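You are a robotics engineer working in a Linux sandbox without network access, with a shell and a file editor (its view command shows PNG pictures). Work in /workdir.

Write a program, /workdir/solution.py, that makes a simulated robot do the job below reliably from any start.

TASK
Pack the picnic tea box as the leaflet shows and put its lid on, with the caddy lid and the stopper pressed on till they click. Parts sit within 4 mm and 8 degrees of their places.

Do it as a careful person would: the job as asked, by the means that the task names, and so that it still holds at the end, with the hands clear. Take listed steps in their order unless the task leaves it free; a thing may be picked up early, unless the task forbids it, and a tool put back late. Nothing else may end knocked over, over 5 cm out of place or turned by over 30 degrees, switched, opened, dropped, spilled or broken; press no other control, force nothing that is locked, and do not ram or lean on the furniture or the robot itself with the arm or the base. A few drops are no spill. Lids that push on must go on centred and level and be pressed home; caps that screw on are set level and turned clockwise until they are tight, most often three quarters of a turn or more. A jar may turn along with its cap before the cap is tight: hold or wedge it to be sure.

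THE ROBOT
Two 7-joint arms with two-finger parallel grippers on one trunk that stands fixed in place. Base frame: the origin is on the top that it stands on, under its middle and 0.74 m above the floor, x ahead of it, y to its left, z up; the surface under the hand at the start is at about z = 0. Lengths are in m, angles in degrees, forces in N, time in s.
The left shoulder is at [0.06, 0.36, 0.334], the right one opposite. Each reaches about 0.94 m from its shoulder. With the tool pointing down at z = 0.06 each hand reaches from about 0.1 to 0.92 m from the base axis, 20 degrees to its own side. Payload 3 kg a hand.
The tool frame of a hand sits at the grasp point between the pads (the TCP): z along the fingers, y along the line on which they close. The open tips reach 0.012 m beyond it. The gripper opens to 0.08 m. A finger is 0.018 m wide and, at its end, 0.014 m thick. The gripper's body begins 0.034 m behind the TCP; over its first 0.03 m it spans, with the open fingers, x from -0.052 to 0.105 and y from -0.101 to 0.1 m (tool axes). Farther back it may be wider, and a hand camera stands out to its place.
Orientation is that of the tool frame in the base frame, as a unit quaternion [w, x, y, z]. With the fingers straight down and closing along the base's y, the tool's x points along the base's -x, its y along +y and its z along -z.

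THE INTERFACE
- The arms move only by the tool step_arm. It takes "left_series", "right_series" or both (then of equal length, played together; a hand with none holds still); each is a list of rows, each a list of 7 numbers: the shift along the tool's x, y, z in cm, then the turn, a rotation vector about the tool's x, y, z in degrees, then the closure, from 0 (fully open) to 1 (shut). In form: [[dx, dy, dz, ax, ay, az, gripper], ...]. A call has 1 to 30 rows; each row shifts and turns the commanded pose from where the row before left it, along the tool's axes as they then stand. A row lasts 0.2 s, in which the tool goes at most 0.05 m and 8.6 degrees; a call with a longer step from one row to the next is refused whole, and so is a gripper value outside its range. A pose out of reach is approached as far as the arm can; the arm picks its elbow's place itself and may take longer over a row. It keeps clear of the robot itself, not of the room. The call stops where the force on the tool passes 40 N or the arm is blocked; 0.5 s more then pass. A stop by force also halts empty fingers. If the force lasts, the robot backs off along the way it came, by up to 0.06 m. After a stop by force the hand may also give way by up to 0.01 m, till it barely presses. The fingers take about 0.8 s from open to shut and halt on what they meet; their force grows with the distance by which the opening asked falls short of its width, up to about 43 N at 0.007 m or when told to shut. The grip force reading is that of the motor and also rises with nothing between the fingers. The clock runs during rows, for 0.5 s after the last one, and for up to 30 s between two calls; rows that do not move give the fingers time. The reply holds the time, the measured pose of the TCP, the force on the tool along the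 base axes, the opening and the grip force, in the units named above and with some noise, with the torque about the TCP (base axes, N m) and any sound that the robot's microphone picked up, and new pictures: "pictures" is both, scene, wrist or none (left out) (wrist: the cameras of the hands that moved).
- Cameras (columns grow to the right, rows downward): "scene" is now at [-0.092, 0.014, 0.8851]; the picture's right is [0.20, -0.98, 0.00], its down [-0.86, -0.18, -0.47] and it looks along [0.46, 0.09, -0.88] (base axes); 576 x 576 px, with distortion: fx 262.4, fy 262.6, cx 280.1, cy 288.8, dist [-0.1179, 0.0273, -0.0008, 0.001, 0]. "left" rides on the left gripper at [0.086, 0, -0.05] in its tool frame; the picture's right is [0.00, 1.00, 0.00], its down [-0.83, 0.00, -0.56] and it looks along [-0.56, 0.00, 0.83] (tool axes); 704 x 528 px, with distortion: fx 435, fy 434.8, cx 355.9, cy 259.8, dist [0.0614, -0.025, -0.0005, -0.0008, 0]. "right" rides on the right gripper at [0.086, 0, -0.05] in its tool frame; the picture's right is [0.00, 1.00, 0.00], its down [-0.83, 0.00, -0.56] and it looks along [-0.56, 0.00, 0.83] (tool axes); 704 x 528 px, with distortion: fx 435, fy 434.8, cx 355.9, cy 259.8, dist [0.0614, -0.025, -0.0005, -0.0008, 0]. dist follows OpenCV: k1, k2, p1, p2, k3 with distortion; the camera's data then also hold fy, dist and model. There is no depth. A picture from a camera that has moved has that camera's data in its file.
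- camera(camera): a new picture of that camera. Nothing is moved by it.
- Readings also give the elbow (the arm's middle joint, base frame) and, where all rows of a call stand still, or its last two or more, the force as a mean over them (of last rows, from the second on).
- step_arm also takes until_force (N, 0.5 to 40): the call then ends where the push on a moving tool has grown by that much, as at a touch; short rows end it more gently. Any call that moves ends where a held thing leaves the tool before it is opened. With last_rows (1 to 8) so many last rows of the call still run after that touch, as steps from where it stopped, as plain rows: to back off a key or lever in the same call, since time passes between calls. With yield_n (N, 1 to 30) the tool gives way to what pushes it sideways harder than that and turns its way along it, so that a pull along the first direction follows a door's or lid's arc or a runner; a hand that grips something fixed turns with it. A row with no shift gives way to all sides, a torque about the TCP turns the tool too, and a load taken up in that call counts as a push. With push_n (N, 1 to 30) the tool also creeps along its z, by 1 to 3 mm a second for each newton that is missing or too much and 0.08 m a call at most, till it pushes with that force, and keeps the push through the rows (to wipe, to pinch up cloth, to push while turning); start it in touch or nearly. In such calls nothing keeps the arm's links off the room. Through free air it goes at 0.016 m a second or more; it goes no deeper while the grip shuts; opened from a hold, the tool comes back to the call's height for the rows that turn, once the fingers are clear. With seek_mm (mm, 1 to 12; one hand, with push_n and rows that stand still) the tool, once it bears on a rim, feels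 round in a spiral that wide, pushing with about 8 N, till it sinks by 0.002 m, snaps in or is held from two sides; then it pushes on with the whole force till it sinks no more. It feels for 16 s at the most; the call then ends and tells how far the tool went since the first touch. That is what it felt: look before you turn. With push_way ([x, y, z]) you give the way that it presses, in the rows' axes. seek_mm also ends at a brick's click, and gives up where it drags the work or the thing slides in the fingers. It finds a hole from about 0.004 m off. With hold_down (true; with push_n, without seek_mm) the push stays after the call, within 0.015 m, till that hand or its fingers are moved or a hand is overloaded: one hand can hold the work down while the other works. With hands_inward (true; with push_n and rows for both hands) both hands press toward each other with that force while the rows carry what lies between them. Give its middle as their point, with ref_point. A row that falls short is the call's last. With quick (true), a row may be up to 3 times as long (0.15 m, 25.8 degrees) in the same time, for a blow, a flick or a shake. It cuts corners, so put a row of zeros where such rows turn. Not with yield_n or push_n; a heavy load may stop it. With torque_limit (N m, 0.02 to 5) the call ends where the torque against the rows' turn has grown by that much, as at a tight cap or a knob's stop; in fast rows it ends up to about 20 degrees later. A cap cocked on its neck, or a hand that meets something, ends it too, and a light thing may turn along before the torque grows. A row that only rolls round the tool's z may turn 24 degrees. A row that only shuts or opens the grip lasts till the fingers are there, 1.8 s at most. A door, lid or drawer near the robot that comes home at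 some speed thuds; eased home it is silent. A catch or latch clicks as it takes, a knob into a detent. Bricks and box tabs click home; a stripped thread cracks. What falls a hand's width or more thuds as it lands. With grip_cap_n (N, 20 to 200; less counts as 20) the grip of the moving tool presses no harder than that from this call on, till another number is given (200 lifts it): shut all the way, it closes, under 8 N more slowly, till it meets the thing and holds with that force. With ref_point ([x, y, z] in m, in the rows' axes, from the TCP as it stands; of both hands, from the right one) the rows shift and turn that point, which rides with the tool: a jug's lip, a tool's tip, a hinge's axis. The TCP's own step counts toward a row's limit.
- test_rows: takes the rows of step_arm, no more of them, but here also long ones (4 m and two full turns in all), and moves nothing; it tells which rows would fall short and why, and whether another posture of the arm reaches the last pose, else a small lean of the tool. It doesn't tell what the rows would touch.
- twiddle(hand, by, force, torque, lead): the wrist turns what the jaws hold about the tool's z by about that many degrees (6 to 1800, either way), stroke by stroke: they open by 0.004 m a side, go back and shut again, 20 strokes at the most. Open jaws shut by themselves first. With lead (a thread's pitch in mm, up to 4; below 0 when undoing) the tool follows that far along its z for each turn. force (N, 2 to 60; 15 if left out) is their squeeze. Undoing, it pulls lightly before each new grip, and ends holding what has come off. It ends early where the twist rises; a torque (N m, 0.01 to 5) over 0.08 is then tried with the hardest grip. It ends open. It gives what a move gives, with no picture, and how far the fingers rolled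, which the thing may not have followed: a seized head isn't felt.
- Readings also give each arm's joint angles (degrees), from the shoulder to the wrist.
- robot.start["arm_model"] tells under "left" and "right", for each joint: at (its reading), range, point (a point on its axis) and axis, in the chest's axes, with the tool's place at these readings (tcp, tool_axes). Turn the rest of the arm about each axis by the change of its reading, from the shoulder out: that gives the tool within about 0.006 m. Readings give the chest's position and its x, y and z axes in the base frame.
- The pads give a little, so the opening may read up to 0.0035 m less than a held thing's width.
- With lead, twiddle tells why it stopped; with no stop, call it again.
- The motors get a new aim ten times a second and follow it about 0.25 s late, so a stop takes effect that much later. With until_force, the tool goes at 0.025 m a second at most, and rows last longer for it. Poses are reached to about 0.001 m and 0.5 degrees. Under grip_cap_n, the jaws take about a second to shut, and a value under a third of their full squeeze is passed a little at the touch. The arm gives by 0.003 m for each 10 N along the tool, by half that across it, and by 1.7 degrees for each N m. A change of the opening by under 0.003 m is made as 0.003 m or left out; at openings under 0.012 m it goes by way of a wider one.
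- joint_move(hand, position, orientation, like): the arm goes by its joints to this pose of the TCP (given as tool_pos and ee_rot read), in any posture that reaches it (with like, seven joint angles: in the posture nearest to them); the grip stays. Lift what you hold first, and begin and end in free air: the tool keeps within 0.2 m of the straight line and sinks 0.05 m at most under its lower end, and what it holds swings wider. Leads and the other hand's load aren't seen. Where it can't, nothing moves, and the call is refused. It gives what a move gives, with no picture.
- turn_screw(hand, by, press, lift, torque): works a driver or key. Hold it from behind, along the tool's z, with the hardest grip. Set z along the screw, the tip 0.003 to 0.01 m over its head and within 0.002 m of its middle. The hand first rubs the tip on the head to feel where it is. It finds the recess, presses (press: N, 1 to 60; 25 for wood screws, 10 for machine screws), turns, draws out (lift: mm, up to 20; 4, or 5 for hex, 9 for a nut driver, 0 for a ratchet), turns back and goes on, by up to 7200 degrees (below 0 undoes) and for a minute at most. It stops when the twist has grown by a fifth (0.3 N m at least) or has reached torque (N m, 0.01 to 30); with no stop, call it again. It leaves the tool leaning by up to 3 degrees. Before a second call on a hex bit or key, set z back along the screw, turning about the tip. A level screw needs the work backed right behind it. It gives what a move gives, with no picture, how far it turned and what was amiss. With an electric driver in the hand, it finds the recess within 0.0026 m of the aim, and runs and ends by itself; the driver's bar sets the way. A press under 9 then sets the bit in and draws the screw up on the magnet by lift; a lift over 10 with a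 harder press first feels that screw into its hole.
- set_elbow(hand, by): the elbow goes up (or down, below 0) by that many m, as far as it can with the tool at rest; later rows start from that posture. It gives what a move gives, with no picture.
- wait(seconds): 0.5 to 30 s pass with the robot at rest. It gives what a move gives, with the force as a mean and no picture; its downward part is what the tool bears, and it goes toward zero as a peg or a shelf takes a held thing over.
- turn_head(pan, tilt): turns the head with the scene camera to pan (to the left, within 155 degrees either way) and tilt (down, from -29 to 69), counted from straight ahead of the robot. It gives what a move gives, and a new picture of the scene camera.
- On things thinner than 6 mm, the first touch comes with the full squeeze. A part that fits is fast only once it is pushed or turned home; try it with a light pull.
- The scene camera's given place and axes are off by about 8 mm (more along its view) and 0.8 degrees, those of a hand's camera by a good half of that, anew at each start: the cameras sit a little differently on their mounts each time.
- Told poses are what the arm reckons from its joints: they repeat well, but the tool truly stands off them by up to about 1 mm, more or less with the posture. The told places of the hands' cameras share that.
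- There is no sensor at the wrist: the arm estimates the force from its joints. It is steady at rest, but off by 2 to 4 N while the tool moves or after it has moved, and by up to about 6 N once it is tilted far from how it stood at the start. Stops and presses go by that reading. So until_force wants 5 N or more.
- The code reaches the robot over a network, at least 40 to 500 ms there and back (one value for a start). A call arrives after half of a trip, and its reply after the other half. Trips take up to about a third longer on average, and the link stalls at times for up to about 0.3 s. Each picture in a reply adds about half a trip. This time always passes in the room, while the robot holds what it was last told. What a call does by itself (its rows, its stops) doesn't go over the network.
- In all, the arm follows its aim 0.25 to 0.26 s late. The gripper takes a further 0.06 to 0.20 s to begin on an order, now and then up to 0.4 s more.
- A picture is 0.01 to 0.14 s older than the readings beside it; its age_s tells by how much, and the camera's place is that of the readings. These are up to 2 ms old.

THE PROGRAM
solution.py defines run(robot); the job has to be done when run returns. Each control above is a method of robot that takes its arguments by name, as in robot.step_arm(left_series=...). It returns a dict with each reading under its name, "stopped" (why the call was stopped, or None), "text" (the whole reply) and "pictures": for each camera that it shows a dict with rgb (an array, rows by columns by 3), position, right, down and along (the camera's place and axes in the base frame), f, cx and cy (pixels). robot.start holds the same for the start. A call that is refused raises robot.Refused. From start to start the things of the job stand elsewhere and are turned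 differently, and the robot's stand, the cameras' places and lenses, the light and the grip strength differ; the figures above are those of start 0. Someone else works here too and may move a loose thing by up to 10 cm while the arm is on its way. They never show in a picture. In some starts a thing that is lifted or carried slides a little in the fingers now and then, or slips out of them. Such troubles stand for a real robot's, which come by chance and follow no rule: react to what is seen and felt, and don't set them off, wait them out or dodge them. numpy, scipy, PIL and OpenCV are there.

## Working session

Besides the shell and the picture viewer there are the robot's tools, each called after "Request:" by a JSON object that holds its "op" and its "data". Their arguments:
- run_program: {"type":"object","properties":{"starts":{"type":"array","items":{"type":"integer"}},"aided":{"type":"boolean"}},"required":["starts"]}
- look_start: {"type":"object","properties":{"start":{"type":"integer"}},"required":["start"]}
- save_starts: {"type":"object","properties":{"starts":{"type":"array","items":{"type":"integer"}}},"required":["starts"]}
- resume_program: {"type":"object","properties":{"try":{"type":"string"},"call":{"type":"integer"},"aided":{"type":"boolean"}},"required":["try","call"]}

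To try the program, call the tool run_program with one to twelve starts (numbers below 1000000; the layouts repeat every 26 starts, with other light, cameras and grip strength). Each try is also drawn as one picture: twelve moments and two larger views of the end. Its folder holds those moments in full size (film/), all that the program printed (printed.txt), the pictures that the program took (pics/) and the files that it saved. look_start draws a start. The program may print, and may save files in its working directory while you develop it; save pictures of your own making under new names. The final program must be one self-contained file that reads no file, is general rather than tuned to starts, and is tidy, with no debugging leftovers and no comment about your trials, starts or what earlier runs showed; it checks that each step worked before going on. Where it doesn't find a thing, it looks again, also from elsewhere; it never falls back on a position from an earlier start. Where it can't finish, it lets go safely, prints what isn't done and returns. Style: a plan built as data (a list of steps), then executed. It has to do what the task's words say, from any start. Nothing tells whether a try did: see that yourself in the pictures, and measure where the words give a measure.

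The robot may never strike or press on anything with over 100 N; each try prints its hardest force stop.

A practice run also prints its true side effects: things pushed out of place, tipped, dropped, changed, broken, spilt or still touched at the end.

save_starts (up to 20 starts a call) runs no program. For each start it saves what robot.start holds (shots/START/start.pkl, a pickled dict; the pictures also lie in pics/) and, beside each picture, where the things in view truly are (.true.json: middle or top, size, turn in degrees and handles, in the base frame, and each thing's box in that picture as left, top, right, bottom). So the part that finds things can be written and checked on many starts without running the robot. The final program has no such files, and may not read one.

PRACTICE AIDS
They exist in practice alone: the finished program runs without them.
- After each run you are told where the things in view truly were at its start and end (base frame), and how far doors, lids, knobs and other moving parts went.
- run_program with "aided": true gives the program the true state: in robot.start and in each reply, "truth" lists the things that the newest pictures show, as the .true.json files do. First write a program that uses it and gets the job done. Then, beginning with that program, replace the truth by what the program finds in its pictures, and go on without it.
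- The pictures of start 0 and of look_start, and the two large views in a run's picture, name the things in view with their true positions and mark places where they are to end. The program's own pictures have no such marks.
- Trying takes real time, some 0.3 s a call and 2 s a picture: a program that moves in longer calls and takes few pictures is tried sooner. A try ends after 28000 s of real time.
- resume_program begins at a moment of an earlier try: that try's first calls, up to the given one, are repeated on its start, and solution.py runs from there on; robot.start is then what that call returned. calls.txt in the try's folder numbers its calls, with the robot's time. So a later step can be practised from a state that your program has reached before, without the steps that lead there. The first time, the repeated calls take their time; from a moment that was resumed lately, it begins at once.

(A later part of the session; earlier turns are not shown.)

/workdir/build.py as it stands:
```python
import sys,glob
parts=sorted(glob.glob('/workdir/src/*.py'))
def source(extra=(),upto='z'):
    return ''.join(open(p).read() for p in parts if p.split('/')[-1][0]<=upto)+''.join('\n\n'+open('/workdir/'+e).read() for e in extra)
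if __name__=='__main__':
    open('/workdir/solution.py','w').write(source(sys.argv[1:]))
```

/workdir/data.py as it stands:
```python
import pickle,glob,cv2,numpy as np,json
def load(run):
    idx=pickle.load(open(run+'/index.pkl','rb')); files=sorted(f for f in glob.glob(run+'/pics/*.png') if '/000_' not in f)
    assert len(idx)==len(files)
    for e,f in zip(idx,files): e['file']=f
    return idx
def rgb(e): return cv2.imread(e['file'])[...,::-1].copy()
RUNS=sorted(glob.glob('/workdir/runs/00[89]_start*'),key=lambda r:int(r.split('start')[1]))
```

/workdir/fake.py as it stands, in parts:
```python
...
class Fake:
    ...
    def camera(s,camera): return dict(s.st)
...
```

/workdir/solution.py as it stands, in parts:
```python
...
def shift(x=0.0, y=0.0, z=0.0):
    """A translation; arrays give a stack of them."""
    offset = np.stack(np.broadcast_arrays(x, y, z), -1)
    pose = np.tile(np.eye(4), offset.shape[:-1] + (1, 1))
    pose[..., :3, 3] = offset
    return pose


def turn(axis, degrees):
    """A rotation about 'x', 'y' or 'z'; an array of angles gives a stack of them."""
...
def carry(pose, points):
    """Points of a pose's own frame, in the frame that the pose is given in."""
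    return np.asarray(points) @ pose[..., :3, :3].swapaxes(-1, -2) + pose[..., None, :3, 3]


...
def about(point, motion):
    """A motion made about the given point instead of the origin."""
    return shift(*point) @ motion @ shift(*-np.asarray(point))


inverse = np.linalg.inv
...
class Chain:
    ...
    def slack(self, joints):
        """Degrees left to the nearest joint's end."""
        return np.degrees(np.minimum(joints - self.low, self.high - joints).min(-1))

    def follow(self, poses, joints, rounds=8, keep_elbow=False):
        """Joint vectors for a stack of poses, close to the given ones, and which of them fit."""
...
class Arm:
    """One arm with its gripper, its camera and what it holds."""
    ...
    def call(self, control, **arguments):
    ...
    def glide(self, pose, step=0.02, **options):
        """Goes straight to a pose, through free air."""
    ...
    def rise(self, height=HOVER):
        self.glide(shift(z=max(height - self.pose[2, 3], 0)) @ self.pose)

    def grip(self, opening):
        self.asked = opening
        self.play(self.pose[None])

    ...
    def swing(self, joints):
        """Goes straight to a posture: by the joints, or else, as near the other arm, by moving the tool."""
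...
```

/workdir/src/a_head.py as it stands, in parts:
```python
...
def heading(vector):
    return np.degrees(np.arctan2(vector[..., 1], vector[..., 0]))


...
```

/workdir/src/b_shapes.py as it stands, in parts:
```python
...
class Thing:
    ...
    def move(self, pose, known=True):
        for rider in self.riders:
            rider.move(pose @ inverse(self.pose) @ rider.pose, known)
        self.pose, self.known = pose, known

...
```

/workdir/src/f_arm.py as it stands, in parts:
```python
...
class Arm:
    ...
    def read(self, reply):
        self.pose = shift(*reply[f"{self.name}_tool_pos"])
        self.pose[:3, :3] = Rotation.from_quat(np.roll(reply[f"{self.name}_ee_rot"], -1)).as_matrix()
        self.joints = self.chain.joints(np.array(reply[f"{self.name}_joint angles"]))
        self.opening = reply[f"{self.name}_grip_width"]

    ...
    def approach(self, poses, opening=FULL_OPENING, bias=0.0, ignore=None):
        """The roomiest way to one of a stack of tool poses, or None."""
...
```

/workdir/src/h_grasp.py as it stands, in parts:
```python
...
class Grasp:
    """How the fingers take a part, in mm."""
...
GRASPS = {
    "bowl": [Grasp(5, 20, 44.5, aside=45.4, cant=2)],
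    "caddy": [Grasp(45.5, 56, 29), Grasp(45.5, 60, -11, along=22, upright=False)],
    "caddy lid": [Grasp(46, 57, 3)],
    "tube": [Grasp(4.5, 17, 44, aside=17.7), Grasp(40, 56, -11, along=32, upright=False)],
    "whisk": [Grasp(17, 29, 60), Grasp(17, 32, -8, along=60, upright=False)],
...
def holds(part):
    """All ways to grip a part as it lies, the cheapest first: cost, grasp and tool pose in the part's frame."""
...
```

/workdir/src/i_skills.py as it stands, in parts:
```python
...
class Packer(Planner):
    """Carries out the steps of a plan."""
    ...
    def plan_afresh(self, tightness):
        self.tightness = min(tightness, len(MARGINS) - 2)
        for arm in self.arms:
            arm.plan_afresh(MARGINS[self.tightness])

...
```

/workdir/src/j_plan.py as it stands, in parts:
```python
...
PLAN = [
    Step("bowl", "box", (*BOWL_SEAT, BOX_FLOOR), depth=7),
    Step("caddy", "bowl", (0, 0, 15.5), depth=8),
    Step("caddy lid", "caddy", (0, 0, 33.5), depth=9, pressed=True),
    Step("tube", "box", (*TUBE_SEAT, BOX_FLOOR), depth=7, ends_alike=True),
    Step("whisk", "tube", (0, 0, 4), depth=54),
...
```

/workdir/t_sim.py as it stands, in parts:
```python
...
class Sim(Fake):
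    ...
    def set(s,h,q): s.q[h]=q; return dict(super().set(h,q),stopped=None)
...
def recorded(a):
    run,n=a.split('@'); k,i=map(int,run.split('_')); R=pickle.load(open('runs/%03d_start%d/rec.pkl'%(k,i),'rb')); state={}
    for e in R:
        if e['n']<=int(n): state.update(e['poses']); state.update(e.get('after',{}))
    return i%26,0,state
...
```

Request:
{"op": "resume_program", "data": {"try": "038_start132", "call": 225}}

```text
start 132: the program crashed; ended at 526 s after 6 calls; force stops 0; side effects: cb stopper on the floor; picture: runs/041_start132/film.png
truly, at the start (base frame, m): picnic tea box middle [0.349, 0.092, 0.046], turned -89.0 degrees; picnic tea bowl middle [0.08, 0.14, 0.029], turned 176.0 degrees; red tea caddy middle [0.474, -0.209, 0.022], turned 102.0 degrees; brown whisk tube middle [0.219, 0.151, 0.029], turned 123.0 degrees; picnic whisk middle [0.525, -0.124, 0.037], turned 94.0 degrees; blue sweet flask middle [0.225, -0.061, 0.028], turned 171.0 degrees; inner tea tray middle [0.595, 0.483, 0.019], turned 26.0 degrees; tea scoop case middle [0.386, -0.119, 0.008], turned 108.0 degrees; tea box lid middle [0.261, 0.388, 0.017], turned -8.0 degrees; red caddy lid middle [0.336, -0.318, 0.009], turned 10.0 degrees; straw stopper middle [0.496, 0.086, 0.009], turned -156.0 degrees; tea box leaflet middle [0.638, 0.122, 0.133], turned -91.0 degrees
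truly, at the end (base frame, m): picnic tea box middle [0.347, 0.093, 0.046], turned -90.0 degrees; picnic tea bowl middle [0.348, 0.132, 0.036], turned 57.0 degrees; red tea caddy middle [0.347, 0.133, 0.044], turned 147.0 degrees; brown whisk tube middle [0.378, 0.035, 0.036], turned 4.0 degrees; picnic whisk middle [0.378, 0.035, 0.048], turned 109.0 degrees; blue sweet flask middle [0.317, 0.035, 0.035], turned -144.0 degrees; inner tea tray middle [0.595, 0.483, 0.019], turned 26.0 degrees; tea scoop case middle [0.386, -0.119, 0.008], turned 108.0 degrees; tea box lid middle [0.261, 0.388, 0.017], turned -8.0 degrees; red caddy lid middle [0.347, 0.133, 0.066], turned 102.0 degrees; straw stopper middle [0.373, -0.353, 0.017], turned -139.0 degrees; tea box leaflet middle [0.638, 0.122, 0.133], turned -91.0 degrees
[ 0.498 -0.245  0.2  ] w 0.0282
[0.497 0.086 0.199] w 0.0282
Traceback (most recent call last):
  File "solution.py", line 1666, in run
    arm.swing(joints); print(np.round(arm.pose[:3,3],3),'w',arm.opening)
    ~~~~~~~~~^^^^^^^^
  File "solution.py", line 956, in swing
    raise Setback(f"the {self.name} arm was stopped on its way: {reply['stopped']}")
<run_path>.Setback: the right arm was stopped on its way: stopped (right hand): the held thing left the tool; the commanded pose is now the measured one
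```

```bash
cd /workdir; cp bak/final_v24.py solution.py
```

```text
(no output)
```

```bash
cd /workdir; cat > dev_p132.py <<'E'
def run(robot):
    arm=Arm(robot,'right',[])
    def show(tag):
        r=robot.camera(camera='right'); t=[x for x in r.get('truth',[]) if 'stopper' in x['name']]
        print(tag,np.round(arm.pose[:3,3],3),'w',arm.opening,[(np.round(1000*carry(inverse(arm.pose),[x['centre']])[0],1).tolist(),x['yaw'],x.get('tilt')) for x in t])
    arm.asked=0.046
    arm.grip(0.0); show('shut'); arm.glide(shift(z=0.012)@arm.pose,0.004); arm.rise(); show('up'); home=arm.joints; pose=arm.pose
    try:
      for dx,dy,yaw in ((0,-0.33,0),(0,-0.33,0),(0,-0.33,0),(-0.05,-0.35,30),(-0.1,-0.4,-30),(0,-0.3,60)):
        goal=about(pose[:3,3]+[dx,dy,0],turn('z',yaw))@shift(dx,dy,0)@pose
        q,f=arm.chain.follow(goal[None],home[None],20)
        if not f[0] or arm.chain.slack(q[0])<2: print('skip'); continue
        for joints in (q[0],home):
            arm.swing(joints); show('swing')
    except Setback as e: print(e); show('lost')
E
python - <<'E'
import build
open('solution.py','w').write(build.source(['dev_p132.py']))
E
```

```text
(no output)
```

Request:
{"op": "resume_program", "data": {"try": "038_start132", "call": 225, "aided": true}}

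```text
start 132: the program ran to its end; ended at 544 s after 21 calls; force stops 0; side effects: cb stopper is still touched; picture: runs/042_start132/film.png
truly, at the start (base frame, m): picnic tea box middle [0.349, 0.092, 0.046], turned -89.0 degrees; picnic tea bowl middle [0.08, 0.14, 0.029], turned 176.0 degrees; red tea caddy middle [0.474, -0.209, 0.022], turned 102.0 degrees; brown whisk tube middle [0.219, 0.151, 0.029], turned 123.0 degrees; picnic whisk middle [0.525, -0.124, 0.037], turned 94.0 degrees; blue sweet flask middle [0.225, -0.061, 0.028], turned 171.0 degrees; inner tea tray middle [0.595, 0.483, 0.019], turned 26.0 degrees; tea scoop case middle [0.386, -0.119, 0.008], turned 108.0 degrees; tea box lid middle [0.261, 0.388, 0.017], turned -8.0 degrees; red caddy lid middle [0.336, -0.318, 0.009], turned 10.0 degrees; straw stopper middle [0.496, 0.086, 0.009], turned -156.0 degrees; tea box leaflet middle [0.638, 0.122, 0.133], turned -91.0 degrees
truly, at the end (base frame, m): picnic tea box middle [0.347, 0.093, 0.046], turned -90.0 degrees; picnic tea bowl middle [0.348, 0.132, 0.036], turned 57.0 degrees; red tea caddy middle [0.347, 0.133, 0.044], turned 147.0 degrees; brown whisk tube middle [0.378, 0.035, 0.036], turned 4.0 degrees; picnic whisk middle [0.378, 0.035, 0.048], turned 109.0 degrees; blue sweet flask middle [0.317, 0.035, 0.035], turned -144.0 degrees; inner tea tray middle [0.595, 0.483, 0.019], turned 26.0 degrees; tea scoop case middle [0.386, -0.119, 0.008], turned 108.0 degrees; tea box lid middle [0.261, 0.388, 0.017], turned -8.0 degrees; red caddy lid middle [0.347, 0.133, 0.066], turned 102.0 degrees; straw stopper middle [0.506, 0.087, 0.191], turned -82.0 degrees; tea box leaflet middle [0.638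, 0.122, 0.133], turned -91.0 degrees
shut [0.496 0.086 0.015] w 0.0282 [([-2.2, -0.0, 5.7], -54.0, 90)]
up [0.497 0.086 0.2  ] w 0.0282 [([-2.5, -0.9, 6.0], -47.0, 90)]
swing [ 0.498 -0.244  0.201] w 0.0282 [([-2.1, -0.5, 6.4], -29.0, 90)]
swing [0.498 0.086 0.201] w 0.0282 [([-2.4, 0.4, 6.4], -28.0, 91)]
swing [ 0.497 -0.243  0.2  ] w 0.0153 [([5.2, 0.1, 11.8], -81.0, 91)]
swing [0.498 0.086 0.201] w 0.0153 [([4.7, -0.1, 11.9], -83.0, 91)]
swing [ 0.498 -0.245  0.201] w 0.0153 [([5.6, -0.3, 11.8], -82.0, 91)]
swing [0.498 0.086 0.201] w 0.0153 [([4.7, 0.7, 11.3], -83.0, 91)]
swing [ 0.447 -0.264  0.2  ] w 0.0153 [([4.3, 0.1, 11.6], -51.0, 91)]
swing [0.497 0.087 0.2  ] w 0.0153 [([4.9, -0.1, 11.8], -82.0, 91)]
skip
skip
```

```bash
cd /workdir; cp bak/final_v24.py solution.py
```

```text
(no output)
```

```bash
cd /workdir; cat simall; cat dev_log.py | head -60; grep -h -i "take stopper" -r runs/0[0-3]*/printed.txt | head -5; grep -l -i "stopper" runs/*/printed.txt | wc -l
```

```text
#!/bin/bash
# simall 'opts' layouts...
o=$1; shift; export OMP_NUM_THREADS=1; cd /workdir
printf "%s\n" "$@" | xargs -P2 -I{} python t_sim.py $o {} 2>&1 | sed -e 's/BLOCK joint <right hand fell short> BLOCK joint <right hand fell short>//g' | sort -n
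import traceback
np.set_printoptions(precision=1,suppress=True,linewidth=250)
LOG=open('log.txt','w'); REC=[]; STATE={'n':0,'t':0,'truth':{},'step':'survey'}
def L(*a): print(*a,file=LOG,flush=True)
def mvec(m): return np.r_[m[:3,3]*1000,np.degrees(Rotation.from_matrix(m[:3,:3]).as_rotvec())]
def terr(thing,pose=None):
    pose=thing.pose if pose is None else pose
    t=STATE['truth'].get(thing.name)
    if t is None or pose is None: return ''
    c=carry(pose,[thing.middle])[0]; tilt=angle_between(pose[:3,2],UP)
    yaw='' if len(thing.spins)>4 else ' dyaw %.1f'%((heading(pose[:3,0])-t['yaw']+90)%180-90 if len(thing.spins)>1 else (heading(pose[:3,0])-t['yaw']+180)%360-180)
    return 'err %s tilt %.1f/%s%s'%((c-t['centre'])*1000,tilt,t['tilt'],yaw)+('' if t['n']==STATE['n'] else ' (old)')
class Spy2:
    def __init__(s,robot):
        s.r=robot; s.start=robot.start; s.Refused=robot.Refused; s.note(robot.start)
    def note(s,rep):
        for t in rep.get('truth') or []:
            if t['name'] in NAMES: STATE['truth'][NAMES[t['name']]]=dict(t,n=STATE['n'])
    def __getattr__(s,n):
        f=getattr(s.r,n)
        def g(**k):
            STATE['n']+=1
            try: rep=f(**k)
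            except s.Refused as e:
                L(STATE['n'],n,'REFUSED',e,np.array(k.get('position',[]))*1000,np.array(k.get('like',[]))); raise
            s.note(rep); STATE['t']=rep.get('time',STATE['t'])
            h=k.get('hand') or ('left' if 'left_series' in k else 'right' if 'right_series' in k else None)
            if h:
                o={a:b for a,b in k.items() if a in('until_force','push_n','seek_mm','yield_n')}
                extra=[l for l in rep['text'].split('\n') if l.strip() and 'joints allow' not in l and not l.startswith(('left_','right_','time','chest','head'))]
                L(STATE['n'],'%.0fs'%STATE['t'],n[:4],h[0],len(k.get(h+'_series',[])),o or '','p',np.array(rep[h+'_tool_pos'])*1000,'F',np.array(rep[h+'_ft_force']),'w %.1f'%(rep[h+'_grip_width']*1000),'g %.0f'%rep[h+'_grasp_force'],'STOP '+rep['stopped'].replace('the force on the tool changed by as much as was asked; the commanded pose now lies on the row\'s line, as far along as the tool got','touch') if rep['stopped'] else '',' | '.join(e for e in extra if not e.startswith('stopped in'))[:400],{a:b for a,b in rep.items() if 'sound' in a} or '')
            return rep
        return g
def wrap(owner,name,before=None,after=None):
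    f=owner[name] if isinstance(owner,dict) else getattr(owner,name)
    def g(*a,**k):
        c=before(*a,**k) if before else None; t=time.process_time(); r=f(*a,**k)
        if after: after(c,r,time.process_time()-t,*a,**k)
        return r
    if isinstance(owner,dict): owner[name]=g
    else: setattr(owner,name,g)
def snap(arm): return {t.name:t.pose for t in arm.scene if t.known}
def on_picture(c,p,dt,arm):
    p.n=STATE['n']
    REC.append(dict(n=p.n,hand=arm.name,tool=arm.pose,opening=arm.opening,mount=arm.mount,poses=snap(arm),load=arm.load and arm.load.name,step=STATE['step'],shot={a:b for a,b in p.shot.items() if a!='rgb'},truth=[t for t in STATE['truth'].values() if t['n']==p.n]))
    L(p.n,'picture',arm.name[0])
wrap(Arm,'picture',after=on_picture)
def on_refit(old,r,dt,self,picture,thing,leeway=None):
    d=(carry(thing.pose,[thing.middle])[0]-carry(old,[thing.middle])[0])*1000
    L('   refit',thing,r,'%.2f/%.0f'%support([picture],thing),'mv',d[:2],terr(thing))
    REC[-1].setdefault('after',{})[thing.name]=thing.pose
wrap(Bench,'refit',lambda self,picture,thing,*a,**k:thing.pose,on_refit)
_accept=Bench.accept
def accept(thing,*finds):
    r=_accept(thing,*finds); sure,pose=max(finds,key=itemgetter(0)); L('   accept',thing,'%.2f'%sure,terr(thing,pose)); return r
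Bench.accept=staticmethod(accept)
wrap(Bench,'survey',after=lambda c,r,dt,self:L('   table',self.table[:,1]*100))
wrap(Bench,'calibrate',after=lambda c,r,dt,self,arm,p:L('   mount',arm.name,mvec(arm.mount),terr(self.things['box'])))
def on_plan(c,m,dt,self,part,*a): L('   plan',part,m and ' '.join(map(str,(m.approach.arm.name,'lean %.0f'%angle_between((part.pose@m.tool)[:3,2],-UP),m.grasp and 'to %.0f'%angle_between(m.end[:3,2],-UP),'score %.1f'%m.score,m.grasp and (m.grasp.along,m.grasp.yaw),m.push if m.push is not None else ''))),'%.0fs'%dt)
wrap(Planner,'plan_carry',after=on_plan); wrap(Planner,'plan_push',after=on_plan)
37
```

```bash
cd /workdir; cat > dev_p132.py <<'E'
def run(robot):
    arm=Arm(robot,'right',[])
    def show(tag):
        r=robot.camera(camera='right'); t=[x for x in r.get('truth',[]) if 'stopper' in x['name']]
        print(tag,r['time'],np.round(arm.pose[:3,3],3),'w',arm.opening,[(np.round(1000*carry(inverse(arm.pose),[x['centre']])[0],1).tolist(),x['yaw'],x.get('tilt')) for x in t])
    arm.asked=0.046
    arm.grip(0.0); show('shut'); arm.glide(shift(z=0.012)@arm.pose,0.004); arm.rise(); show('up')
    for k in range(6):
        arm.call(robot.wait,seconds=4); show('wait')
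E
python - <<'E'
import build
open('solution.py','w').write(build.source(['dev_p132.py']))
E
```

```text
(no output)
```

Request:
{"op": "resume_program", "data": {"try": "038_start132", "call": 225, "aided": true}}

```text
start 132: the program crashed; ended at 516 s after 2 calls; force stops 0; side effects: cb stopper is still touched; picture: runs/043_start132/film.png
truly, at the start (base frame, m): picnic tea box middle [0.349, 0.092, 0.046], turned -89.0 degrees; picnic tea bowl middle [0.08, 0.14, 0.029], turned 176.0 degrees; red tea caddy middle [0.474, -0.209, 0.022], turned 102.0 degrees; brown whisk tube middle [0.219, 0.151, 0.029], turned 123.0 degrees; picnic whisk middle [0.525, -0.124, 0.037], turned 94.0 degrees; blue sweet flask middle [0.225, -0.061, 0.028], turned 171.0 degrees; inner tea tray middle [0.595, 0.483, 0.019], turned 26.0 degrees; tea scoop case middle [0.386, -0.119, 0.008], turned 108.0 degrees; tea box lid middle [0.261, 0.388, 0.017], turned -8.0 degrees; red caddy lid middle [0.336, -0.318, 0.009], turned 10.0 degrees; straw stopper middle [0.496, 0.086, 0.009], turned -156.0 degrees; tea box leaflet middle [0.638, 0.122, 0.133], turned -91.0 degrees
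truly, at the end (base frame, m): picnic tea box middle [0.347, 0.093, 0.046], turned -90.0 degrees; picnic tea bowl middle [0.348, 0.132, 0.036], turned 57.0 degrees; red tea caddy middle [0.347, 0.133, 0.044], turned 147.0 degrees; brown whisk tube middle [0.378, 0.035, 0.036], turned 4.0 degrees; blue sweet flask middle [0.317, 0.035, 0.035], turned -144.0 degrees; inner tea tray middle [0.595, 0.483, 0.019], turned 26.0 degrees; tea scoop case middle [0.386, -0.119, 0.008], turned 108.0 degrees; tea box lid middle [0.261, 0.388, 0.017], turned -8.0 degrees; red caddy lid middle [0.347, 0.133, 0.066], turned 102.0 degrees; straw stopper middle [0.496, 0.086, 0.009], turned -54.0 degrees; tea box leaflet middle [0.638, 0.122, 0.133], turned -91.0 degrees
Traceback (most recent call last):
  File "solution.py", line 1663, in run
    arm.grip(0.0); show('shut'); arm.glide(shift(z=0.012)@arm.pose,0.004); arm.rise(); show('up')
                   ~~~~^^^^^^^^
  File "solution.py", line 1661, in show
    print(tag,r['time'],np.round(arm.pose[:3,3],3),'w',arm.opening,[(np.round(1000*carry(inverse(arm.pose),[x['centre']])[0],1).tolist(),x['yaw'],x.get('tilt')) for x in t])
              ~^^^^^^^^
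KeyError: 'time'
```

```bash
cd /workdir; cp bak/final_v24.py solution.py
```

```text
(no output)
```

```bash
cd /workdir; sed -i "s/r\['time'\],//" dev_p132.py; python - <<'E'
import build
open('solution.py','w').write(build.source(['dev_p132.py']))
E
grep -h "plan stopper" runs/*/log.txt | grep -v None | grep -o -E "\([0-9.]+, [0-9.]+\)" | sort | uniq -c
for f in runs/*/log.txt; do if grep -q -E "plan stopper.*\(14.5, (20|40|60|80|100|120|140|160)\)" $f; then echo $f $(grep -o -E "plan stopper.*\(14.5, [0-9]+\)" $f | grep -o -E "[0-9]+\)$" | tr '\n' ' ') $(grep -c "stopper slipped" ${f%log.txt}printed.txt); fi; done
```

```text
     58 (0.0, 0.0)
      1 (14.5, 100)
      1 (14.5, 120)
      2 (14.5, 40)
      3 (14.5, 60)
      1 (14.5, 80)
     87 (24, 0.0)
runs/015_start2/log.txt 60) 1
runs/017_start2/log.txt 60) 120) 1
runs/019_start29/log.txt 100) 0
runs/019_start39/log.txt 40) 0
runs/022_start65/log.txt 40) 0
runs/023_start78/log.txt 80) 0
runs/023_start80/log.txt 60) 0
```

Request:
{"op": "resume_program", "data": {"try": "038_start132", "call": 225, "aided": true}}

```text
start 132: the program ran to its end; ended at 552 s after 17 calls; force stops 0; side effects: none; picture: runs/044_start132/film.png
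truly, at the start (base frame, m): picnic tea box middle [0.349, 0.092, 0.046], turned -89.0 degrees; picnic tea bowl middle [0.08, 0.14, 0.029], turned 176.0 degrees; red tea caddy middle [0.474, -0.209, 0.022], turned 102.0 degrees; brown whisk tube middle [0.219, 0.151, 0.029], turned 123.0 degrees; picnic whisk middle [0.525, -0.124, 0.037], turned 94.0 degrees; blue sweet flask middle [0.225, -0.061, 0.028], turned 171.0 degrees; inner tea tray middle [0.595, 0.483, 0.019], turned 26.0 degrees; tea scoop case middle [0.386, -0.119, 0.008], turned 108.0 degrees; tea box lid middle [0.261, 0.388, 0.017], turned -8.0 degrees; red caddy lid middle [0.336, -0.318, 0.009], turned 10.0 degrees; straw stopper middle [0.496, 0.086, 0.009], turned -156.0 degrees; tea box leaflet middle [0.638, 0.122, 0.133], turned -91.0 degrees
truly, at the end (base frame, m): picnic tea box middle [0.347, 0.093, 0.046], turned -90.0 degrees; picnic tea bowl middle [0.348, 0.132, 0.036], turned 57.0 degrees; red tea caddy middle [0.347, 0.133, 0.044], turned 147.0 degrees; brown whisk tube middle [0.378, 0.035, 0.036], turned 4.0 degrees; picnic whisk middle [0.378, 0.035, 0.048], turned 109.0 degrees; blue sweet flask middle [0.317, 0.035, 0.035], turned -144.0 degrees; inner tea tray middle [0.595, 0.483, 0.019], turned 26.0 degrees; tea scoop case middle [0.386, -0.119, 0.008], turned 108.0 degrees; tea box lid middle [0.261, 0.388, 0.017], turned -8.0 degrees; red caddy lid middle [0.347, 0.133, 0.066], turned 102.0 degrees; straw stopper middle [0.506, 0.057, 0.009], turned -109.0 degrees; tea box leaflet middle [0.638, 0.122, 0.133], turned -91.0 degrees
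shut [0.496 0.086 0.015] w 0.0282 [([-2.2, -0.0, 5.7], -54.0, 90)]
up [0.497 0.087 0.2  ] w 0.0282 [([-2.5, -0.4, 6.2], -47.0, 90)]
wait [0.498 0.087 0.2  ] w 0.0282 [([-2.7, -0.4, 6.1], -46.0, 91)]
wait [0.498 0.087 0.2  ] w 0.0282 [([-2.7, -0.4, 6.1], -43.0, 91)]
wait [0.498 0.087 0.2  ] w 0.0282 [([-2.7, -0.4, 6.1], -41.0, 91)]
wait [0.498 0.087 0.2  ] w 0.0 [([-58.5, 29.7, 181.7], -109.0, 90)]
wait [0.498 0.087 0.2  ] w 0.0 [([-58.6, 29.7, 181.8], -109.0, 90)]
wait [0.498 0.087 0.2  ] w 0.0 [([-58.5, 29.7, 181.7], -109.0, 90)]
```

```bash
cd /workdir; cp bak/final_v24.py solution.py
```

```text
(no output)
```

```bash
cd /workdir; for d in 015_start2 017_start2 019_start29 019_start39 022_start65 023_start78 023_start80; do echo "== $d"; cat runs/$d/printed.txt | sort | uniq -c | head -8; grep -A22 -E "plan stopper.*\(14.5, [0-9]+\)" runs/$d/log.txt | grep -v -E "picture|wait|refit" | cut -c1-170 | grep -E "plan|w (1[0-9]|2[0-9]|3[0-3]|0)\.|STOP|take|held" | head -14; done
```

```text
== 015_start2
      1 not done: putting the lid in its place
      8 the left arm found no clear way
      5 the lid cannot be put down as it is held
      1 the right arm found no clear way
      1 the stopper slipped out of the fingers
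   plan stopper right lean 20 to 20 score 6.4 (14.5, 60)  4s
202 429s join l 0  p [517.6 401.8 260.2] F [-0.1 -1.   1.5] w 32.0 g 0   
203 431s join l 0  p [266.2 802.  326.8] F [ 0.3 -1.   1.1] w 32.0 g 0   
204 435s join l 0  p [-228.   772.5  398.6] F [-0.4 -0.6  1.1] w 32.0 g 0   
205 437s join r 0  p [ 252.8 -825.6  398. ] F [ 0.4 -0.4  0. ] w 28.8 g 0   
206 440s join r 0  p [ 556.2 -449.5  395.9] F [-0.3 -1.  -0.1] w 28.8 g 0   
207 442s join r 0  p [403.3   9.3 394.8] F [ 0.  -1.1  1.6] w 28.8 g 0   
208 444s join r 0  p [496.2  86.4 199.7] F [-1.4 -0.1  1.4] w 28.8 g 0   
216 453s step r 1  p [495.1  85.9  14.8] F [-1.4 -0.7  0.9] w 28.6 g 24   
217 454s step r 3  p [494.9  86.1  27.4] F [-0.7 -0.2 -0.3] w 28.6 g 24   
218 456s step r 9  p [495.8  85.9 199.9] F [-0.2  0.7  0.4] w 28.6 g 24   
219 458s join r 0  p [495.8  85.2 320.2] F [ 0.5 -0.9  0.3] w 28.6 g 24   
220 461s join r 0  p [ 560.9 -229.8  319.9] F [ 0.2 -0.3  0.1] w 28.6 g 24   
221 462s join r 0  p [ 560.4 -230.2  200.3] F [ 0.6 -1.3 -0.2] w 28.6 g 24   
== 017_start2
      1 the left hand fell short
      1 the stopper slipped out of the fingers
   plan stopper right lean 20 to 20 score 6.4 (14.5, 60)  5s
236 527s join l 0  p [510.6 338.1 244. ] F [-0.2 -0.5 -0.7] w 31.6 g 0   
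237 529s join l 0  p [374.5 717.  293.1] F [ 0.9 -0.3 -0.1] w 31.6 g 0   
238 532s join l 0  p [-27.3 844.8 344.5] F [ 0.5 -1.3  0.7] w 31.6 g 0   
239 534s join l 0  p [-384.1  597.   398.4] F [1.5 0.8 0.6] w 31.6 g 0   
240 540s join r 0  p [  97.6 -862.2  396.3] F [-0.3 -1.  -0.6] w 29.2 g 0   
241 542s join r 0  p [ 535.2 -526.   396. ] F [-1.   0.5  0.5] w 29.2 g 0   
242 545s join r 0  p [403.4   9.3 394.4] F [-0.3 -0.5  0.7] w 29.2 g 0   
243 546s join r 0  p [495.8  85.5 199.2] F [0.1 1.2 0. ] w 29.2 g 0   
251 556s step r 1  p [495.5  85.8  16.4] F [-1.5  0.3  0.3] w 28.4 g 24   
252 557s step r 4  p [495.4  85.7  27.6] F [1.7 0.  0.5] w 28.4 g 24   
253 560s step r 9  p [495.5  85.3 200.6] F [-0.8  1.5  0. ] w 28.4 g 24   
254 564s join r 0  p [470.  -45.8 200.5] F [ 0.1  0.5 -2.3] w 28.4 g 24   
255 565s join r 0  p [ 517.1 -119.1  200.3] F [ 3.1 -4.7 -0.9] w 0.0 g 19 STOP stopped (right hand): the held thing left the tool; the commanded pose is now the measured 
== 019_start29
      1 the caddy is not where it was
      2 the caddy slipped out of the fingers
   plan stopper right lean 0 to 0 score 8.8 (14.5, 100)  3s
292 613s join l 0  p [499.6 228.5 244.3] F [ 0.1 -2.6 -0.2] w 32.5 g 0   
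293 616s join l 0  p [430.5 667.4 291.8] F [ 0.1 -2.5 -0.3] w 32.5 g 0   
294 618s join l 0  p [  9.4 854.5 344.3] F [ 0.5 -2.8 -1.1] w 32.5 g 0   
295 621s join l 0  p [-384.9  596.   398.7] F [ 0.6 -1.8 -1.5] w 32.5 g 0   
306 640s step r 1  p [ 504.8 -145.2   13. ] F [-0.6  0.1  1.1] w 28.7 g 29   
307 641s step r 4  p [ 504.4 -145.7   24.8] F [-1.5  1.7 -1.6] w 28.7 g 29   
308 644s step r 9  p [ 504.6 -145.8  200.3] F [-0.2 -0.2  0.2] w 28.7 g 28   
309 647s join r 0  p [ 530.6 -499.4  199.7] F [-0.4 -0.8  1.3] w 28.7 g 29   
310 648s step r 1  p [ 530.3 -500.4  200.1] F [-1.3 -1.3  0.7] w 28.7 g 29   
311 654s step r 30 {'until_force': 8} p [ 529.7 -500.9   52.8] F [-0.2 -0.7 -0.5] w 28.7 g 29   
312 656s step r 5 {'until_force': 8} p [ 530.5 -499.5   28.8] F [-1.6 -0.8  0.8] w 28.7 g 30   
313 659s step r 14 {'until_force': 6} p [ 531.2 -499.9   13.1] F [-1.6 -0.4  1.4] w 28.7 g 29 STOP stopped in row 14 (right hand): touch  
== 019_start39
      1 no hand can get at the tube
      2 the caddy slipped out of the fingers
      1 the stopper is not where it was
      1 the tube is not where it was
   plan stopper right lean 0 to 0 score 8.6 (14.5, 40)  3s
417 926s join r 0  p [ 515.7 -369.1  199.5] F [-1.6 -1.9  0.4] w 32.5 g 0   
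425 936s step r 1  p [ 515.5 -368.9   13.1] F [-1.9 -2.9  0.1] w 15.5 g 27   
426 937s step r 4  p [ 515.2 -369.    24.5] F [-0.4 -3.5 -0.5] w 15.5 g 27   
427 940s step r 9  p [ 515.5 -368.3  200.4] F [ 0.5 -2.4  1.3] w 15.5 g 27   
428 943s join r 0  p [ 561.1 -619.7  199.7] F [-1.7 -1.4 -0.6] w 15.5 g 27   
429 944s step r 1  p [ 559.2 -620.6  199.8] F [ 0.3 -2.  -0.2] w 15.5 g 27   
430 951s step r 30 {'until_force': 8} p [ 558.8 -620.3   52.8] F [-1.3  0.   0.6] w 15.5 g 27   
431 953s step r 5 {'until_force': 8} p [ 560.3 -619.8   28.4] F [-0.2 -1.5  1.4] w 15.5 g 28   
432 956s step r 14 {'until_force': 6} p [ 560.2 -620.1   12.2] F [ 0.7 -1.  -0.5] w 15.5 g 27 STOP stopped in row 14 (right hand): touch  
== 022_start65
      1 the stopper is not where it was
   plan stopper right lean 0 to 0 score 8.7 (14.5, 40)  3s
239 553s join r 0  p [ 514.9 -368.7  199.4] F [ 2.2 -0.5  1. ] w 32.1 g 0   
247 564s step r 1  p [ 515.7 -369.4   13.4] F [ 0.9 -0.2  0.7] w 15.6 g 30   
248 566s step r 3  p [ 515.4 -369.5   25.6] F [ 1.5 -1.5  0.3] w 15.6 g 30   
249 568s step r 9  p [ 516.3 -369.3  200.2] F [0.3 0.7 0.5] w 15.6 g 30   
250 571s join r 0  p [ 560.6 -619.2  199.8] F [ 1.3 -0.8  1. ] w 15.6 g 30   
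251 573s step r 1  p [ 560.  -621.3  199.7] F [ 1.  -0.8  0.8] w 15.6 g 30   
252 580s step r 30 {'until_force': 8} p [ 559.6 -621.1   53. ] F [1.8 0.2 1.2] w 15.6 g 29   
253 581s step r 5 {'until_force': 8} p [ 559.8 -620.2   28.3] F [1.7 0.2 0.4] w 15.6 g 30   
254 585s step r 14 {'until_force': 6} p [ 559.8 -619.5   13.3] F [2.8 0.7 0.9] w 15.6 g 30 STOP stopped in row 13 (right hand): touch  
== 023_start78
      1 the stopper is not where it was
   plan stopper left lean 10 to 10 score 8.0 (14.5, 80)  9s
258 634s join l 0  p [ 478.7 -153.7  200.1] F [-0.3 -1.3 -0.6] w 31.7 g 0   
259 636s join l 0  p [ 246.4 -276.4  200.3] F [1.1 0.4 0.3] w 31.7 g 0   
267 649s step l 1  p [ 245.6 -276.3   13.9] F [-1.1 -1.  -0.5] w 28.8 g 33   
268 650s step l 4  p [ 245.8 -276.6   26.4] F [-0.8 -0.2 -0.9] w 28.8 g 33   
269 653s step l 9  p [ 245.5 -276.6  199.6] F [-0.4  0.7 -0.3] w 28.8 g 33   
270 655s join l 0  p [ 350.1 -139.2  200. ] F [-1.3 -1.2 -1.2] w 28.8 g 33   
271 656s step l 1  p [ 350.1 -140.7  199.4] F [-1.4 -1.2 -0.6] w 28.8 g 33   
272 663s step l 30 {'until_force': 8} p [ 349.9 -139.3   53.2] F [-0.9 -0.8 -0.6] w 28.8 g 33   
273 665s step l 5 {'until_force': 8} p [ 349.8 -139.5   29.3] F [-1.6 -0.9 -0.6] w 28.8 g 33   
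274 668s step l 14 {'until_force': 6} p [ 349.8 -140.1   14.1] F [-0.4 -0.5  1.9] w 28.8 g 33 STOP stopped in row 13 (left hand): touch  
== 023_start80
      1 the left hand fell short
      1 the stopper is not where it was
   plan stopper right lean 20 to 20 score 6.6 (14.5, 60)  2s
235 585s join l 0  p [506.7 471.6 260.9] F [ 1.4 -0.9  0.6] w 32.1 g 0   
236 588s join l 0  p [121.4 844.5 327.6] F [ 0.4 -1.8  2.4] w 32.1 g 0   
237 592s join l 0  p [-384.9  595.7  399.3] F [ 0.4 -0.6  1.9] w 32.1 g 0   
238 596s join r 0  p [  96.7 -862.8  397.5] F [-1.  -0.9  0.1] w 28.9 g 0   
239 599s join r 0  p [ 534.8 -526.7  396.4] F [ 0.  -0.8  1.3] w 28.9 g 0   
240 602s join r 0  p [401.9   9.1 395.2] F [-1.2 -0.7 -0.7] w 28.9 g 0   
241 604s join r 0  p [495.4  86.6 199.8] F [ 0.5 -0.3  1.4] w 28.9 g 0   
249 617s step r 1  p [495.7  85.3  14.5] F [-1.3 -0.3  1.3] w 15.9 g 29   
250 618s step r 4  p [495.4  85.5  27. ] F [ 0.3 -0.5 -0.9] w 15.9 g 29   
251 621s step r 9  p [495.3  84.5 200.4] F [-1.1 -1.4  1.3] w 15.9 g 29   
252 625s join r 0  p [470.  -46.  199.9] F [-1.7 -1.5  0.1] w 15.9 g 30   
253 627s join r 0  p [ 560.2 -229.2  200.2] F [-0.9 -1.1  0.8] w 15.9 g 29   
254 629s step r 1  p [ 560.5 -230.9  200.1] F [-1.4  0.1  0.7] w 15.9 g 30   
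```

```bash
cd /workdir; cat t_sim.py; sed -n 1,200p fake.py
```

```text
"""kinematic dry run of the whole program: t_sim.py [v] [slip=p] layout[:seed] ..."""
import build,sys,time,traceback; G={}; exec(build.source(['dev_truth.py']),G); globals().update(G)
from fake import Fake
from data import *
np.set_printoptions(precision=2,suppress=True,linewidth=220)
STANDS=pickle.load(open('tmp/stands.pkl','rb')); W={}; OUT=[]
def say(*a): OUT.append(' '.join(map(str,a)))
class Sim(Fake):
    def __init__(s,i): super().__init__(i,G); s.q={h:s.ch[h].joints(np.array(s.start[h+'_joint angles'])) for h in s.ch}; s.width=0; s.st.update(stopped=None,text=''); s.nj=0; s.worst={}
    def set(s,h,q): s.q[h]=q; return dict(super().set(h,q),stopped=None)
    def gaps(s,h,Q):
        arm=W[h]; tools=arm.chain.tool(Q); fing=placed_balls(tools,finger_balls(s.st[h+'_grip_width'])); palm=placed_balls(tools,PALM_BALLS); links=arm.chain.balls(Q)
        far=np.concatenate([links[:,23:],palm,fing],1); whole=np.concatenate([links,palm,fing],1)
        feet=[s.ch[k].foot for k in s.ch]
        return dict(other=gap_between(whole,arm.other.body_balls(s.q[arm.other.name])),self=gap_between(far,links[:,:9]),pole=gap_to(FIX,whole[:,9:]),
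          foot=np.minimum(gap_to(feet,far[:,:-8])-0.027,gap_to(feet,fing)-0.02),joint=arm.chain.slack(Q)/1000),far
    def watch(s,h,far):
        arm=W[h]
        for t in arm.obstacles():
            if t.name in('foot','mast','pole') or t is W.get('target'): continue
            g=t.gap(far).min()
            if g<-0.0025 and g<s.worst.get(t.name,0)-0.001: s.worst[t.name]=g; say('HIT',t.name,'%.0f'%(g*1000))
    def joint_move(s,hand,position,orientation,like):
        q=s.ch[hand].joints(np.array(like)); g,far=s.gaps(hand,np.linspace(s.q[hand],q,14)[1:]); s.nj+=1
        if g['other'].min()<0.062 or g['self'].min()<0.02 or g['pole'].min()<0.02: say('ref'); raise s.Refused('no way')
        s.watch(hand,far); rep=s.set(hand,q)
        if W[hand].load and rng.random()<SLIP/6: return s.slip(hand,rep)
        return rep
    def slip(s,h,rep):
        part=W[h].load; p=W['p']
        if p.box.gap(np.r_[part.centre[:2],0.05,0.03][None])<0: return rep
        for _ in range(50):
            pose=shift(*part.centre[:2]+rng.normal(0,0.04,2))@turn('z',rng.uniform(0,360))@part.rests([rng.choice(part.tilts)])[0]
            if gap_to(W[h].obstacles(),part.balls(pose))>0.002 and p.table[0,1]+0.05<pose[1,3]<p.table[1,1]-0.05: W['T'][part.name]=pose; break
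        else: return rep
        say('SLIP',part.name,pose[:2,3],'tilt %.0f'%angle_between(pose[:3,2],UP)); s.st[h+'_grip_width']=0.0; s.width=0; return dict(rep,**{h+'_grip_width':0.0})
    def step_arm(s,**k):
        h='left' if 'left_series' in k else 'right'; rows=np.array(k[h+'_series']); ch=s.ch[h]; q=s.q[h]; pose=ch.tool(q); Q=[]; fits=[]
        assert np.linalg.norm(rows[:,:3],axis=1).max()<=5 and np.linalg.norm(rows[:,3:6],axis=1).max()<=8.6 and len(rows)<=30
        s.st[h+'_grip_width']=max(0.08*(1-rows[-1,6]),s.width if rows[-1,6]==1 else 0)
        for r in rows:
            pose=pose@twist(np.r_[r[:3]/100,np.radians(r[3:6])]); qq,f=ch.follow(pose[None],q[None],9); q=qq[0]; Q.append(q); fits.append(f[0])
        g,far=s.gaps(h,np.array(Q)); bad=dict(other=g['other']<0.02,self=g['self']<0.005,pole=g['pole']<0.0,foot=g['foot']<0,joint=g['joint']<0,fit=~np.array(fits)); B=np.any(list(bad.values()),axis=0)
        if B.any() and np.abs(rows[:,:6]).max()>1e-3:
            n=B.argmax(); say('BLOCK',[k for k in bad if bad[k][n]][0]); return dict(s.set(h,Q[n-1] if n else s.q[h]),stopped='blocked')
        s.watch(h,far); return s.set(h,q)
    def wait(s,seconds): return dict(s.st,stopped=None)
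FIX=fixtures()[1:]
class Pic:
    def __init__(s,arm): s.arm=arm
def noisy(pose): return shift(*rng.normal(0,0.001,2))@pose
G['Arm'].picture=lambda arm:Pic(arm)
def fake_find(pictures,thing,*a): return 1.5,noisy(W['T'][thing.name])
def fake_fit(pictures,thing,leeway,*a):
    t=W['T'][thing.name]
    if thing.holder or np.linalg.norm((thing.pose-t)[:3,3])<0.015: thing.pose=shift(*rng.normal(0,0.0005,2))@thing.pose; return 0.9,100
    return 0.1,100
G.update(find=fake_find,weigh=lambda p,t:(0.5,t.pose),find_leaflet=fake_find,fit=fake_fit,support=lambda p,t:(0.9-0.1*(t.pose[:3,0]@W['T'][t.name][:3,0]<0),100),likeness=lambda p,t:0.3,find_table=lambda p:W['table'],print=lambda s:say('<'+str(s)+'>'))
def hook(cls,name,f):
    old=getattr(cls,name); setattr(cls,name,lambda *a,**k:f(old,*a,**k))
def touch(old,arm,depth): arm.feel(shift(z=-(depth-0.005 if arm.load else 0.012))@arm.pose,0.005)
hook(Arm,'touch_down',touch)
hook(Arm,'press',lambda old,arm,force:force>20 or arm.load.name!='stopper')
hook(Packer,'wipe',lambda old,s,stand:old(s,stand))
def lean(part,m): return '%s%.0f'%(m.approach.arm.name[0],angle_between((part.pose@m.tool)[:3,2],-UP))
def take(old,s,part,m): say(lean(part,m)); W['r'].width=m.grasp.width*MM; W['target']=part; old(s,part,m); W['r'].worst={}
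hook(Packer,'take',take)
def push(old,s,part,m): say('PUSH',part.name,lean(part,m),(m.push[:2]*100).round()); W['r'].width=0; W['target']=part; old(s,part,m); W['T'][part.name]=part.pose
hook(Packer,'push',push)
def let_go(old,s,arm,pose): W['T'][arm.load.name]=pose; W['target']=arm.load; W['r'].width=0; old(s,arm,pose)
hook(Packer,'let_go',let_go)
hook(Packer,'set_down',lambda old,s,arm,goals:(say('down'),old(s,arm,goals)))
def advance(old,s,step):
    if W.get('step')!=step.part: say('|'+step.part[:2]+step.part[-1]); W['step']=step.part
    old(s,step)
hook(Packer,'advance',advance)
def dry(i,seed,state=None):
    global rng; rng=np.random.default_rng(seed*100+i); OUT.clear(); W.clear()
    r=Sim(i); T=catalogue(); take_truth(T,r.start['truth'])
    if i<24:
        for e in load(RUNS[i])[:10][::-1]: take_truth(T,e['truth'])
        for n,pose in STANDS[i].items(): T[n].move(pose)
    else:
        for n,pose in EXTRA[i].items():
            if T[n].pose is None: T[n].move(pose)
    y=T['stand'].centre[1]; W.update(table=np.array([[0,y-0.22],[0.74,y+1.02]]),r=r)
    p=Packer(r,PLAN); W.update(p=p,left=p.arms[0],right=p.arms[1])
    for _ in range(MOVES):
        t=T[rng.choice([s.part for s in PLAN])]
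        for _ in range(50):
            a=rng.uniform(0,6.28); pose=shift(np.cos(a)*0.08,np.sin(a)*0.08)@t.pose
            if gap_to([o for o in [*T.values(),*fixtures(),*(c.foot for c in r.ch.values())] if o is not t and o.pose is not None],t.balls(pose))>0.012 and W['table'][0,1]+0.05<pose[1,3]<W['table'][1,1]-0.05: t.pose=pose; break
    W['T']={n:t.pose for n,t in T.items()}
    if state:
        for n,t in p.things.items(): t.move(state.get(n,W['T'][n])); W['T'][n]=t.pose
        for s in PLAN:
            if p.is_near_seat(s): p.things[s.part].ride(p.things[s.holder])
        p.surveyed,p.table=True,W['table']
        for arm in p.arms: arm.read(r.set(arm.name,arm.parking.copy()))
    t=time.time()
    try: p.work(); p.stand_clear()
    except Exception: say(traceback.format_exc())
    text=' '.join(OUT)
    for a,b in (('the ',''),(' out of fingers',''),(' arm found no clear way',' no way'),('no hand can get at','unreach'),('ref ref','ref')): text=text.replace(a,b)
    print('%2d:%d'%(i,seed),'FAIL' if p.undone() else 'ok',text[:700],'[%d moves, %.0fs]'%(r.nj,time.time()-t),flush=True)
    return p
def recorded(a):
    run,n=a.split('@'); k,i=map(int,run.split('_')); R=pickle.load(open('runs/%03d_start%d/rec.pkl'%(k,i),'rb')); state={}
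    for e in R:
        if e['n']<=int(n): state.update(e['poses']); state.update(e.get('after',{}))
    return i%26,0,state
EXTRA={24:{'stand':shift(0.36,-0.30)},25:{'stand':shift(0.36,-0.42)}}; SLIP=0; MOVES=0
if __name__=='__main__':
    for a in sys.argv[1:]:
        if '=' in a: exec(a); continue
        if '@' in a: dry(*recorded(a)); continue
        i,*seed=map(int,a.split(':')); dry(i,seed[0] if seed else 0)
import pickle,json,glob,numpy as np,sys,os
from scipy.spatial.transform import Rotation
class Fake:
    class Refused(Exception): pass
    def __init__(s,i,G):
        s.start=pickle.load(open(f'/workdir/shots/{i}/start.pkl','rb')); s.G=G
        T={}
        for f in glob.glob(f'/workdir/shots/{i}/pics/*.true.json'):
            for t in json.load(open(f))['things']: T[t['name']]=t
        s.start['truth']=list(T.values()); s.st=dict(s.start); s.n=0
        s.ch={h:G['Chain'](s.start['arm_model'][h],s.start['chest position']) for h in ('left','right')}
    def set(s,h,q):
        T=s.ch[h].tool(q); s.st[h+'_joint angles']=s.ch[h].readings(q); s.st[h+'_tool_pos']=T[:3,3]; s.st[h+'_ee_rot']=np.roll(Rotation.from_matrix(T[:3,:3]).as_quat(),1)
        return dict(s.st)
    def joint_move(s,hand,position,orientation,like): s.n+=1; return s.set(hand,s.ch[hand].joints(np.array(like)))
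    def wait(s,seconds): return dict(s.st)
    def camera(s,camera): return dict(s.st)
    def step_arm(s,**k): return dict(s.st)
if __name__=='__main__':
    os.chdir('/workdir/tmp'); G={}; exec(open('/workdir/solution.py').read(),G)
    for i in map(int,sys.argv[1:]):
        r=Fake(i,G); G['run'](r); print(i,r.n); print(open('log.txt').read())
```

```bash
cd /workdir; cat > t_tmp.py <<'E'
import t_sim as S; from t_sim import *
i,seed,state=recorded('23_80@234')
r=Sim(i); S.W['r']=r; p=Packer(r,PLAN); S.W.update(p=p,left=p.arms[0],right=p.arms[1])
for n,t in p.things.items(): t.move(state[n])
p.table=np.array([[0,-0.5],[0.74,0.75]])
for arm in p.arms: arm.read(r.set(arm.name,arm.parking.copy()))
part=p.things['stopper']; print(part.centre,heading(part.pose[:3,2]))
for tight in (0,1,2):
    p.plan_afresh(tight); out=[]
    for yaw in range(0,180,5):
        GRASPS['stopper'][:]=[Grasp(17,46,-7,along=14.5,yaw=yaw,upright=False)]
        ok=[(arm.name[0],round(cost*15)) for (cost,grasp,tool),arm in product(holds(part),p.arms) if arm.approach((part.pose@tool)[None],0.046,ignore=part)]
        if ok: out.append((yaw,ok[:2]))
    print(tight,out,flush=True)
E
OMP_NUM_THREADS=1 timeout 300 python t_tmp.py
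```

```text
[0.5  0.09 0.01] -58.21259068927433
0 [(45, [('l', 20), ('r', 20)]), (50, [('l', 20), ('r', 20)]), (55, [('l', 20), ('r', 20)]), (60, [('l', 20), ('r', 20)]), (65, [('l', 20), ('r', 20)]), (70, [('l', 20), ('r', 20)]), (75, [('l', 20), ('r', 20)])]
1 [(45, [('l', 20), ('r', 20)]), (50, [('l', 20), ('r', 20)]), (55, [('l', 20), ('r', 20)]), (60, [('l', 20), ('r', 20)]), (65, [('l', 20), ('r', 20)]), (70, [('l', 20), ('r', 20)]), (75, [('l', 20), ('r', 20)])]
2 [(35, [('l', 20), ('r', 20)]), (40, [('l', 20), ('r', 20)]), (45, [('l', 20), ('r', 20)]), (50, [('l', 20), ('r', 20)]), (55, [('l', 20), ('r', 20)]), (60, [('l', 20), ('r', 20)]), (65, [('l', 20), ('r', 20)]), (70, [('l', 20), ('r', 20)]), (75, [('l', 20), ('r', 20)]), (80, [('l', 20), ('r', 20)])]
```

```bash
cd /workdir; cat > dev_p132.py <<'E'
def run(robot):
    arm=Arm(robot,'right',[]); rng=np.random.default_rng(1)
    def where():
        r=robot.camera(camera='right'); return np.array([x for x in r['truth'] if 'stopper' in x['name']][0]['centre'])
    def spin(a,c): arm.glide(about(c,turn('z',a))@arm.pose)
    arm.asked=0.046; c=np.array([0.496,0.086,0.009]); rel=arm.pose[:3,3]-c
    spin(-15,c); arm.grip(0.0); print('in the gap, 45: w',arm.opening)
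    base=shift(*-c)@arm.pose
    arm.glide(shift(z=0.012)@arm.pose,0.004); arm.rise(); arm.glide(shift(0,-0.42,0)@arm.pose); arm.glide(shift(0.46,-0.36,0.009)@turn('z',0)@base,0.01); print('carried w',arm.opening)
    now=0
    def trial(a,off=0.0):
        nonlocal now
        arm.grip(0.046); c=where(); now+=a*(-1 if now>0 else 1)
        arm.glide(shift(c[0],c[1],0.009)@turn('z',now)@shift(off)@base); arm.grip(0.0)
        return arm.opening*1000
    for a,off in [(45,0),(45,0.002),(45,-0.002),(50,0),(50,0.002),(50,-0.002),(55,0),(55,0),(75,0),(75,0),(80,0),(90,0),(85,0),(70,0)]:
        w=trial(a,off); line='yaw %d off %.0f: w %.1f'%(a,off*1000,w)
        if w>20:
            arm.glide(shift(z=0.003)@arm.pose); ws=[]
            for k in range(3): arm.call(robot.wait,seconds=8); ws.append(round(arm.opening*1000,1))
            line+=' held %s'%ws
            if ws[-1]>20: line+=' realign %.1f'%trial(90)
            elif ws[-1]<5: print(line); break
        print(line,flush=True)
E
python - <<'E'
import build
open('solution.py','w').write(build.source(['dev_p132.py']))
E
```

```text
(no output)
```

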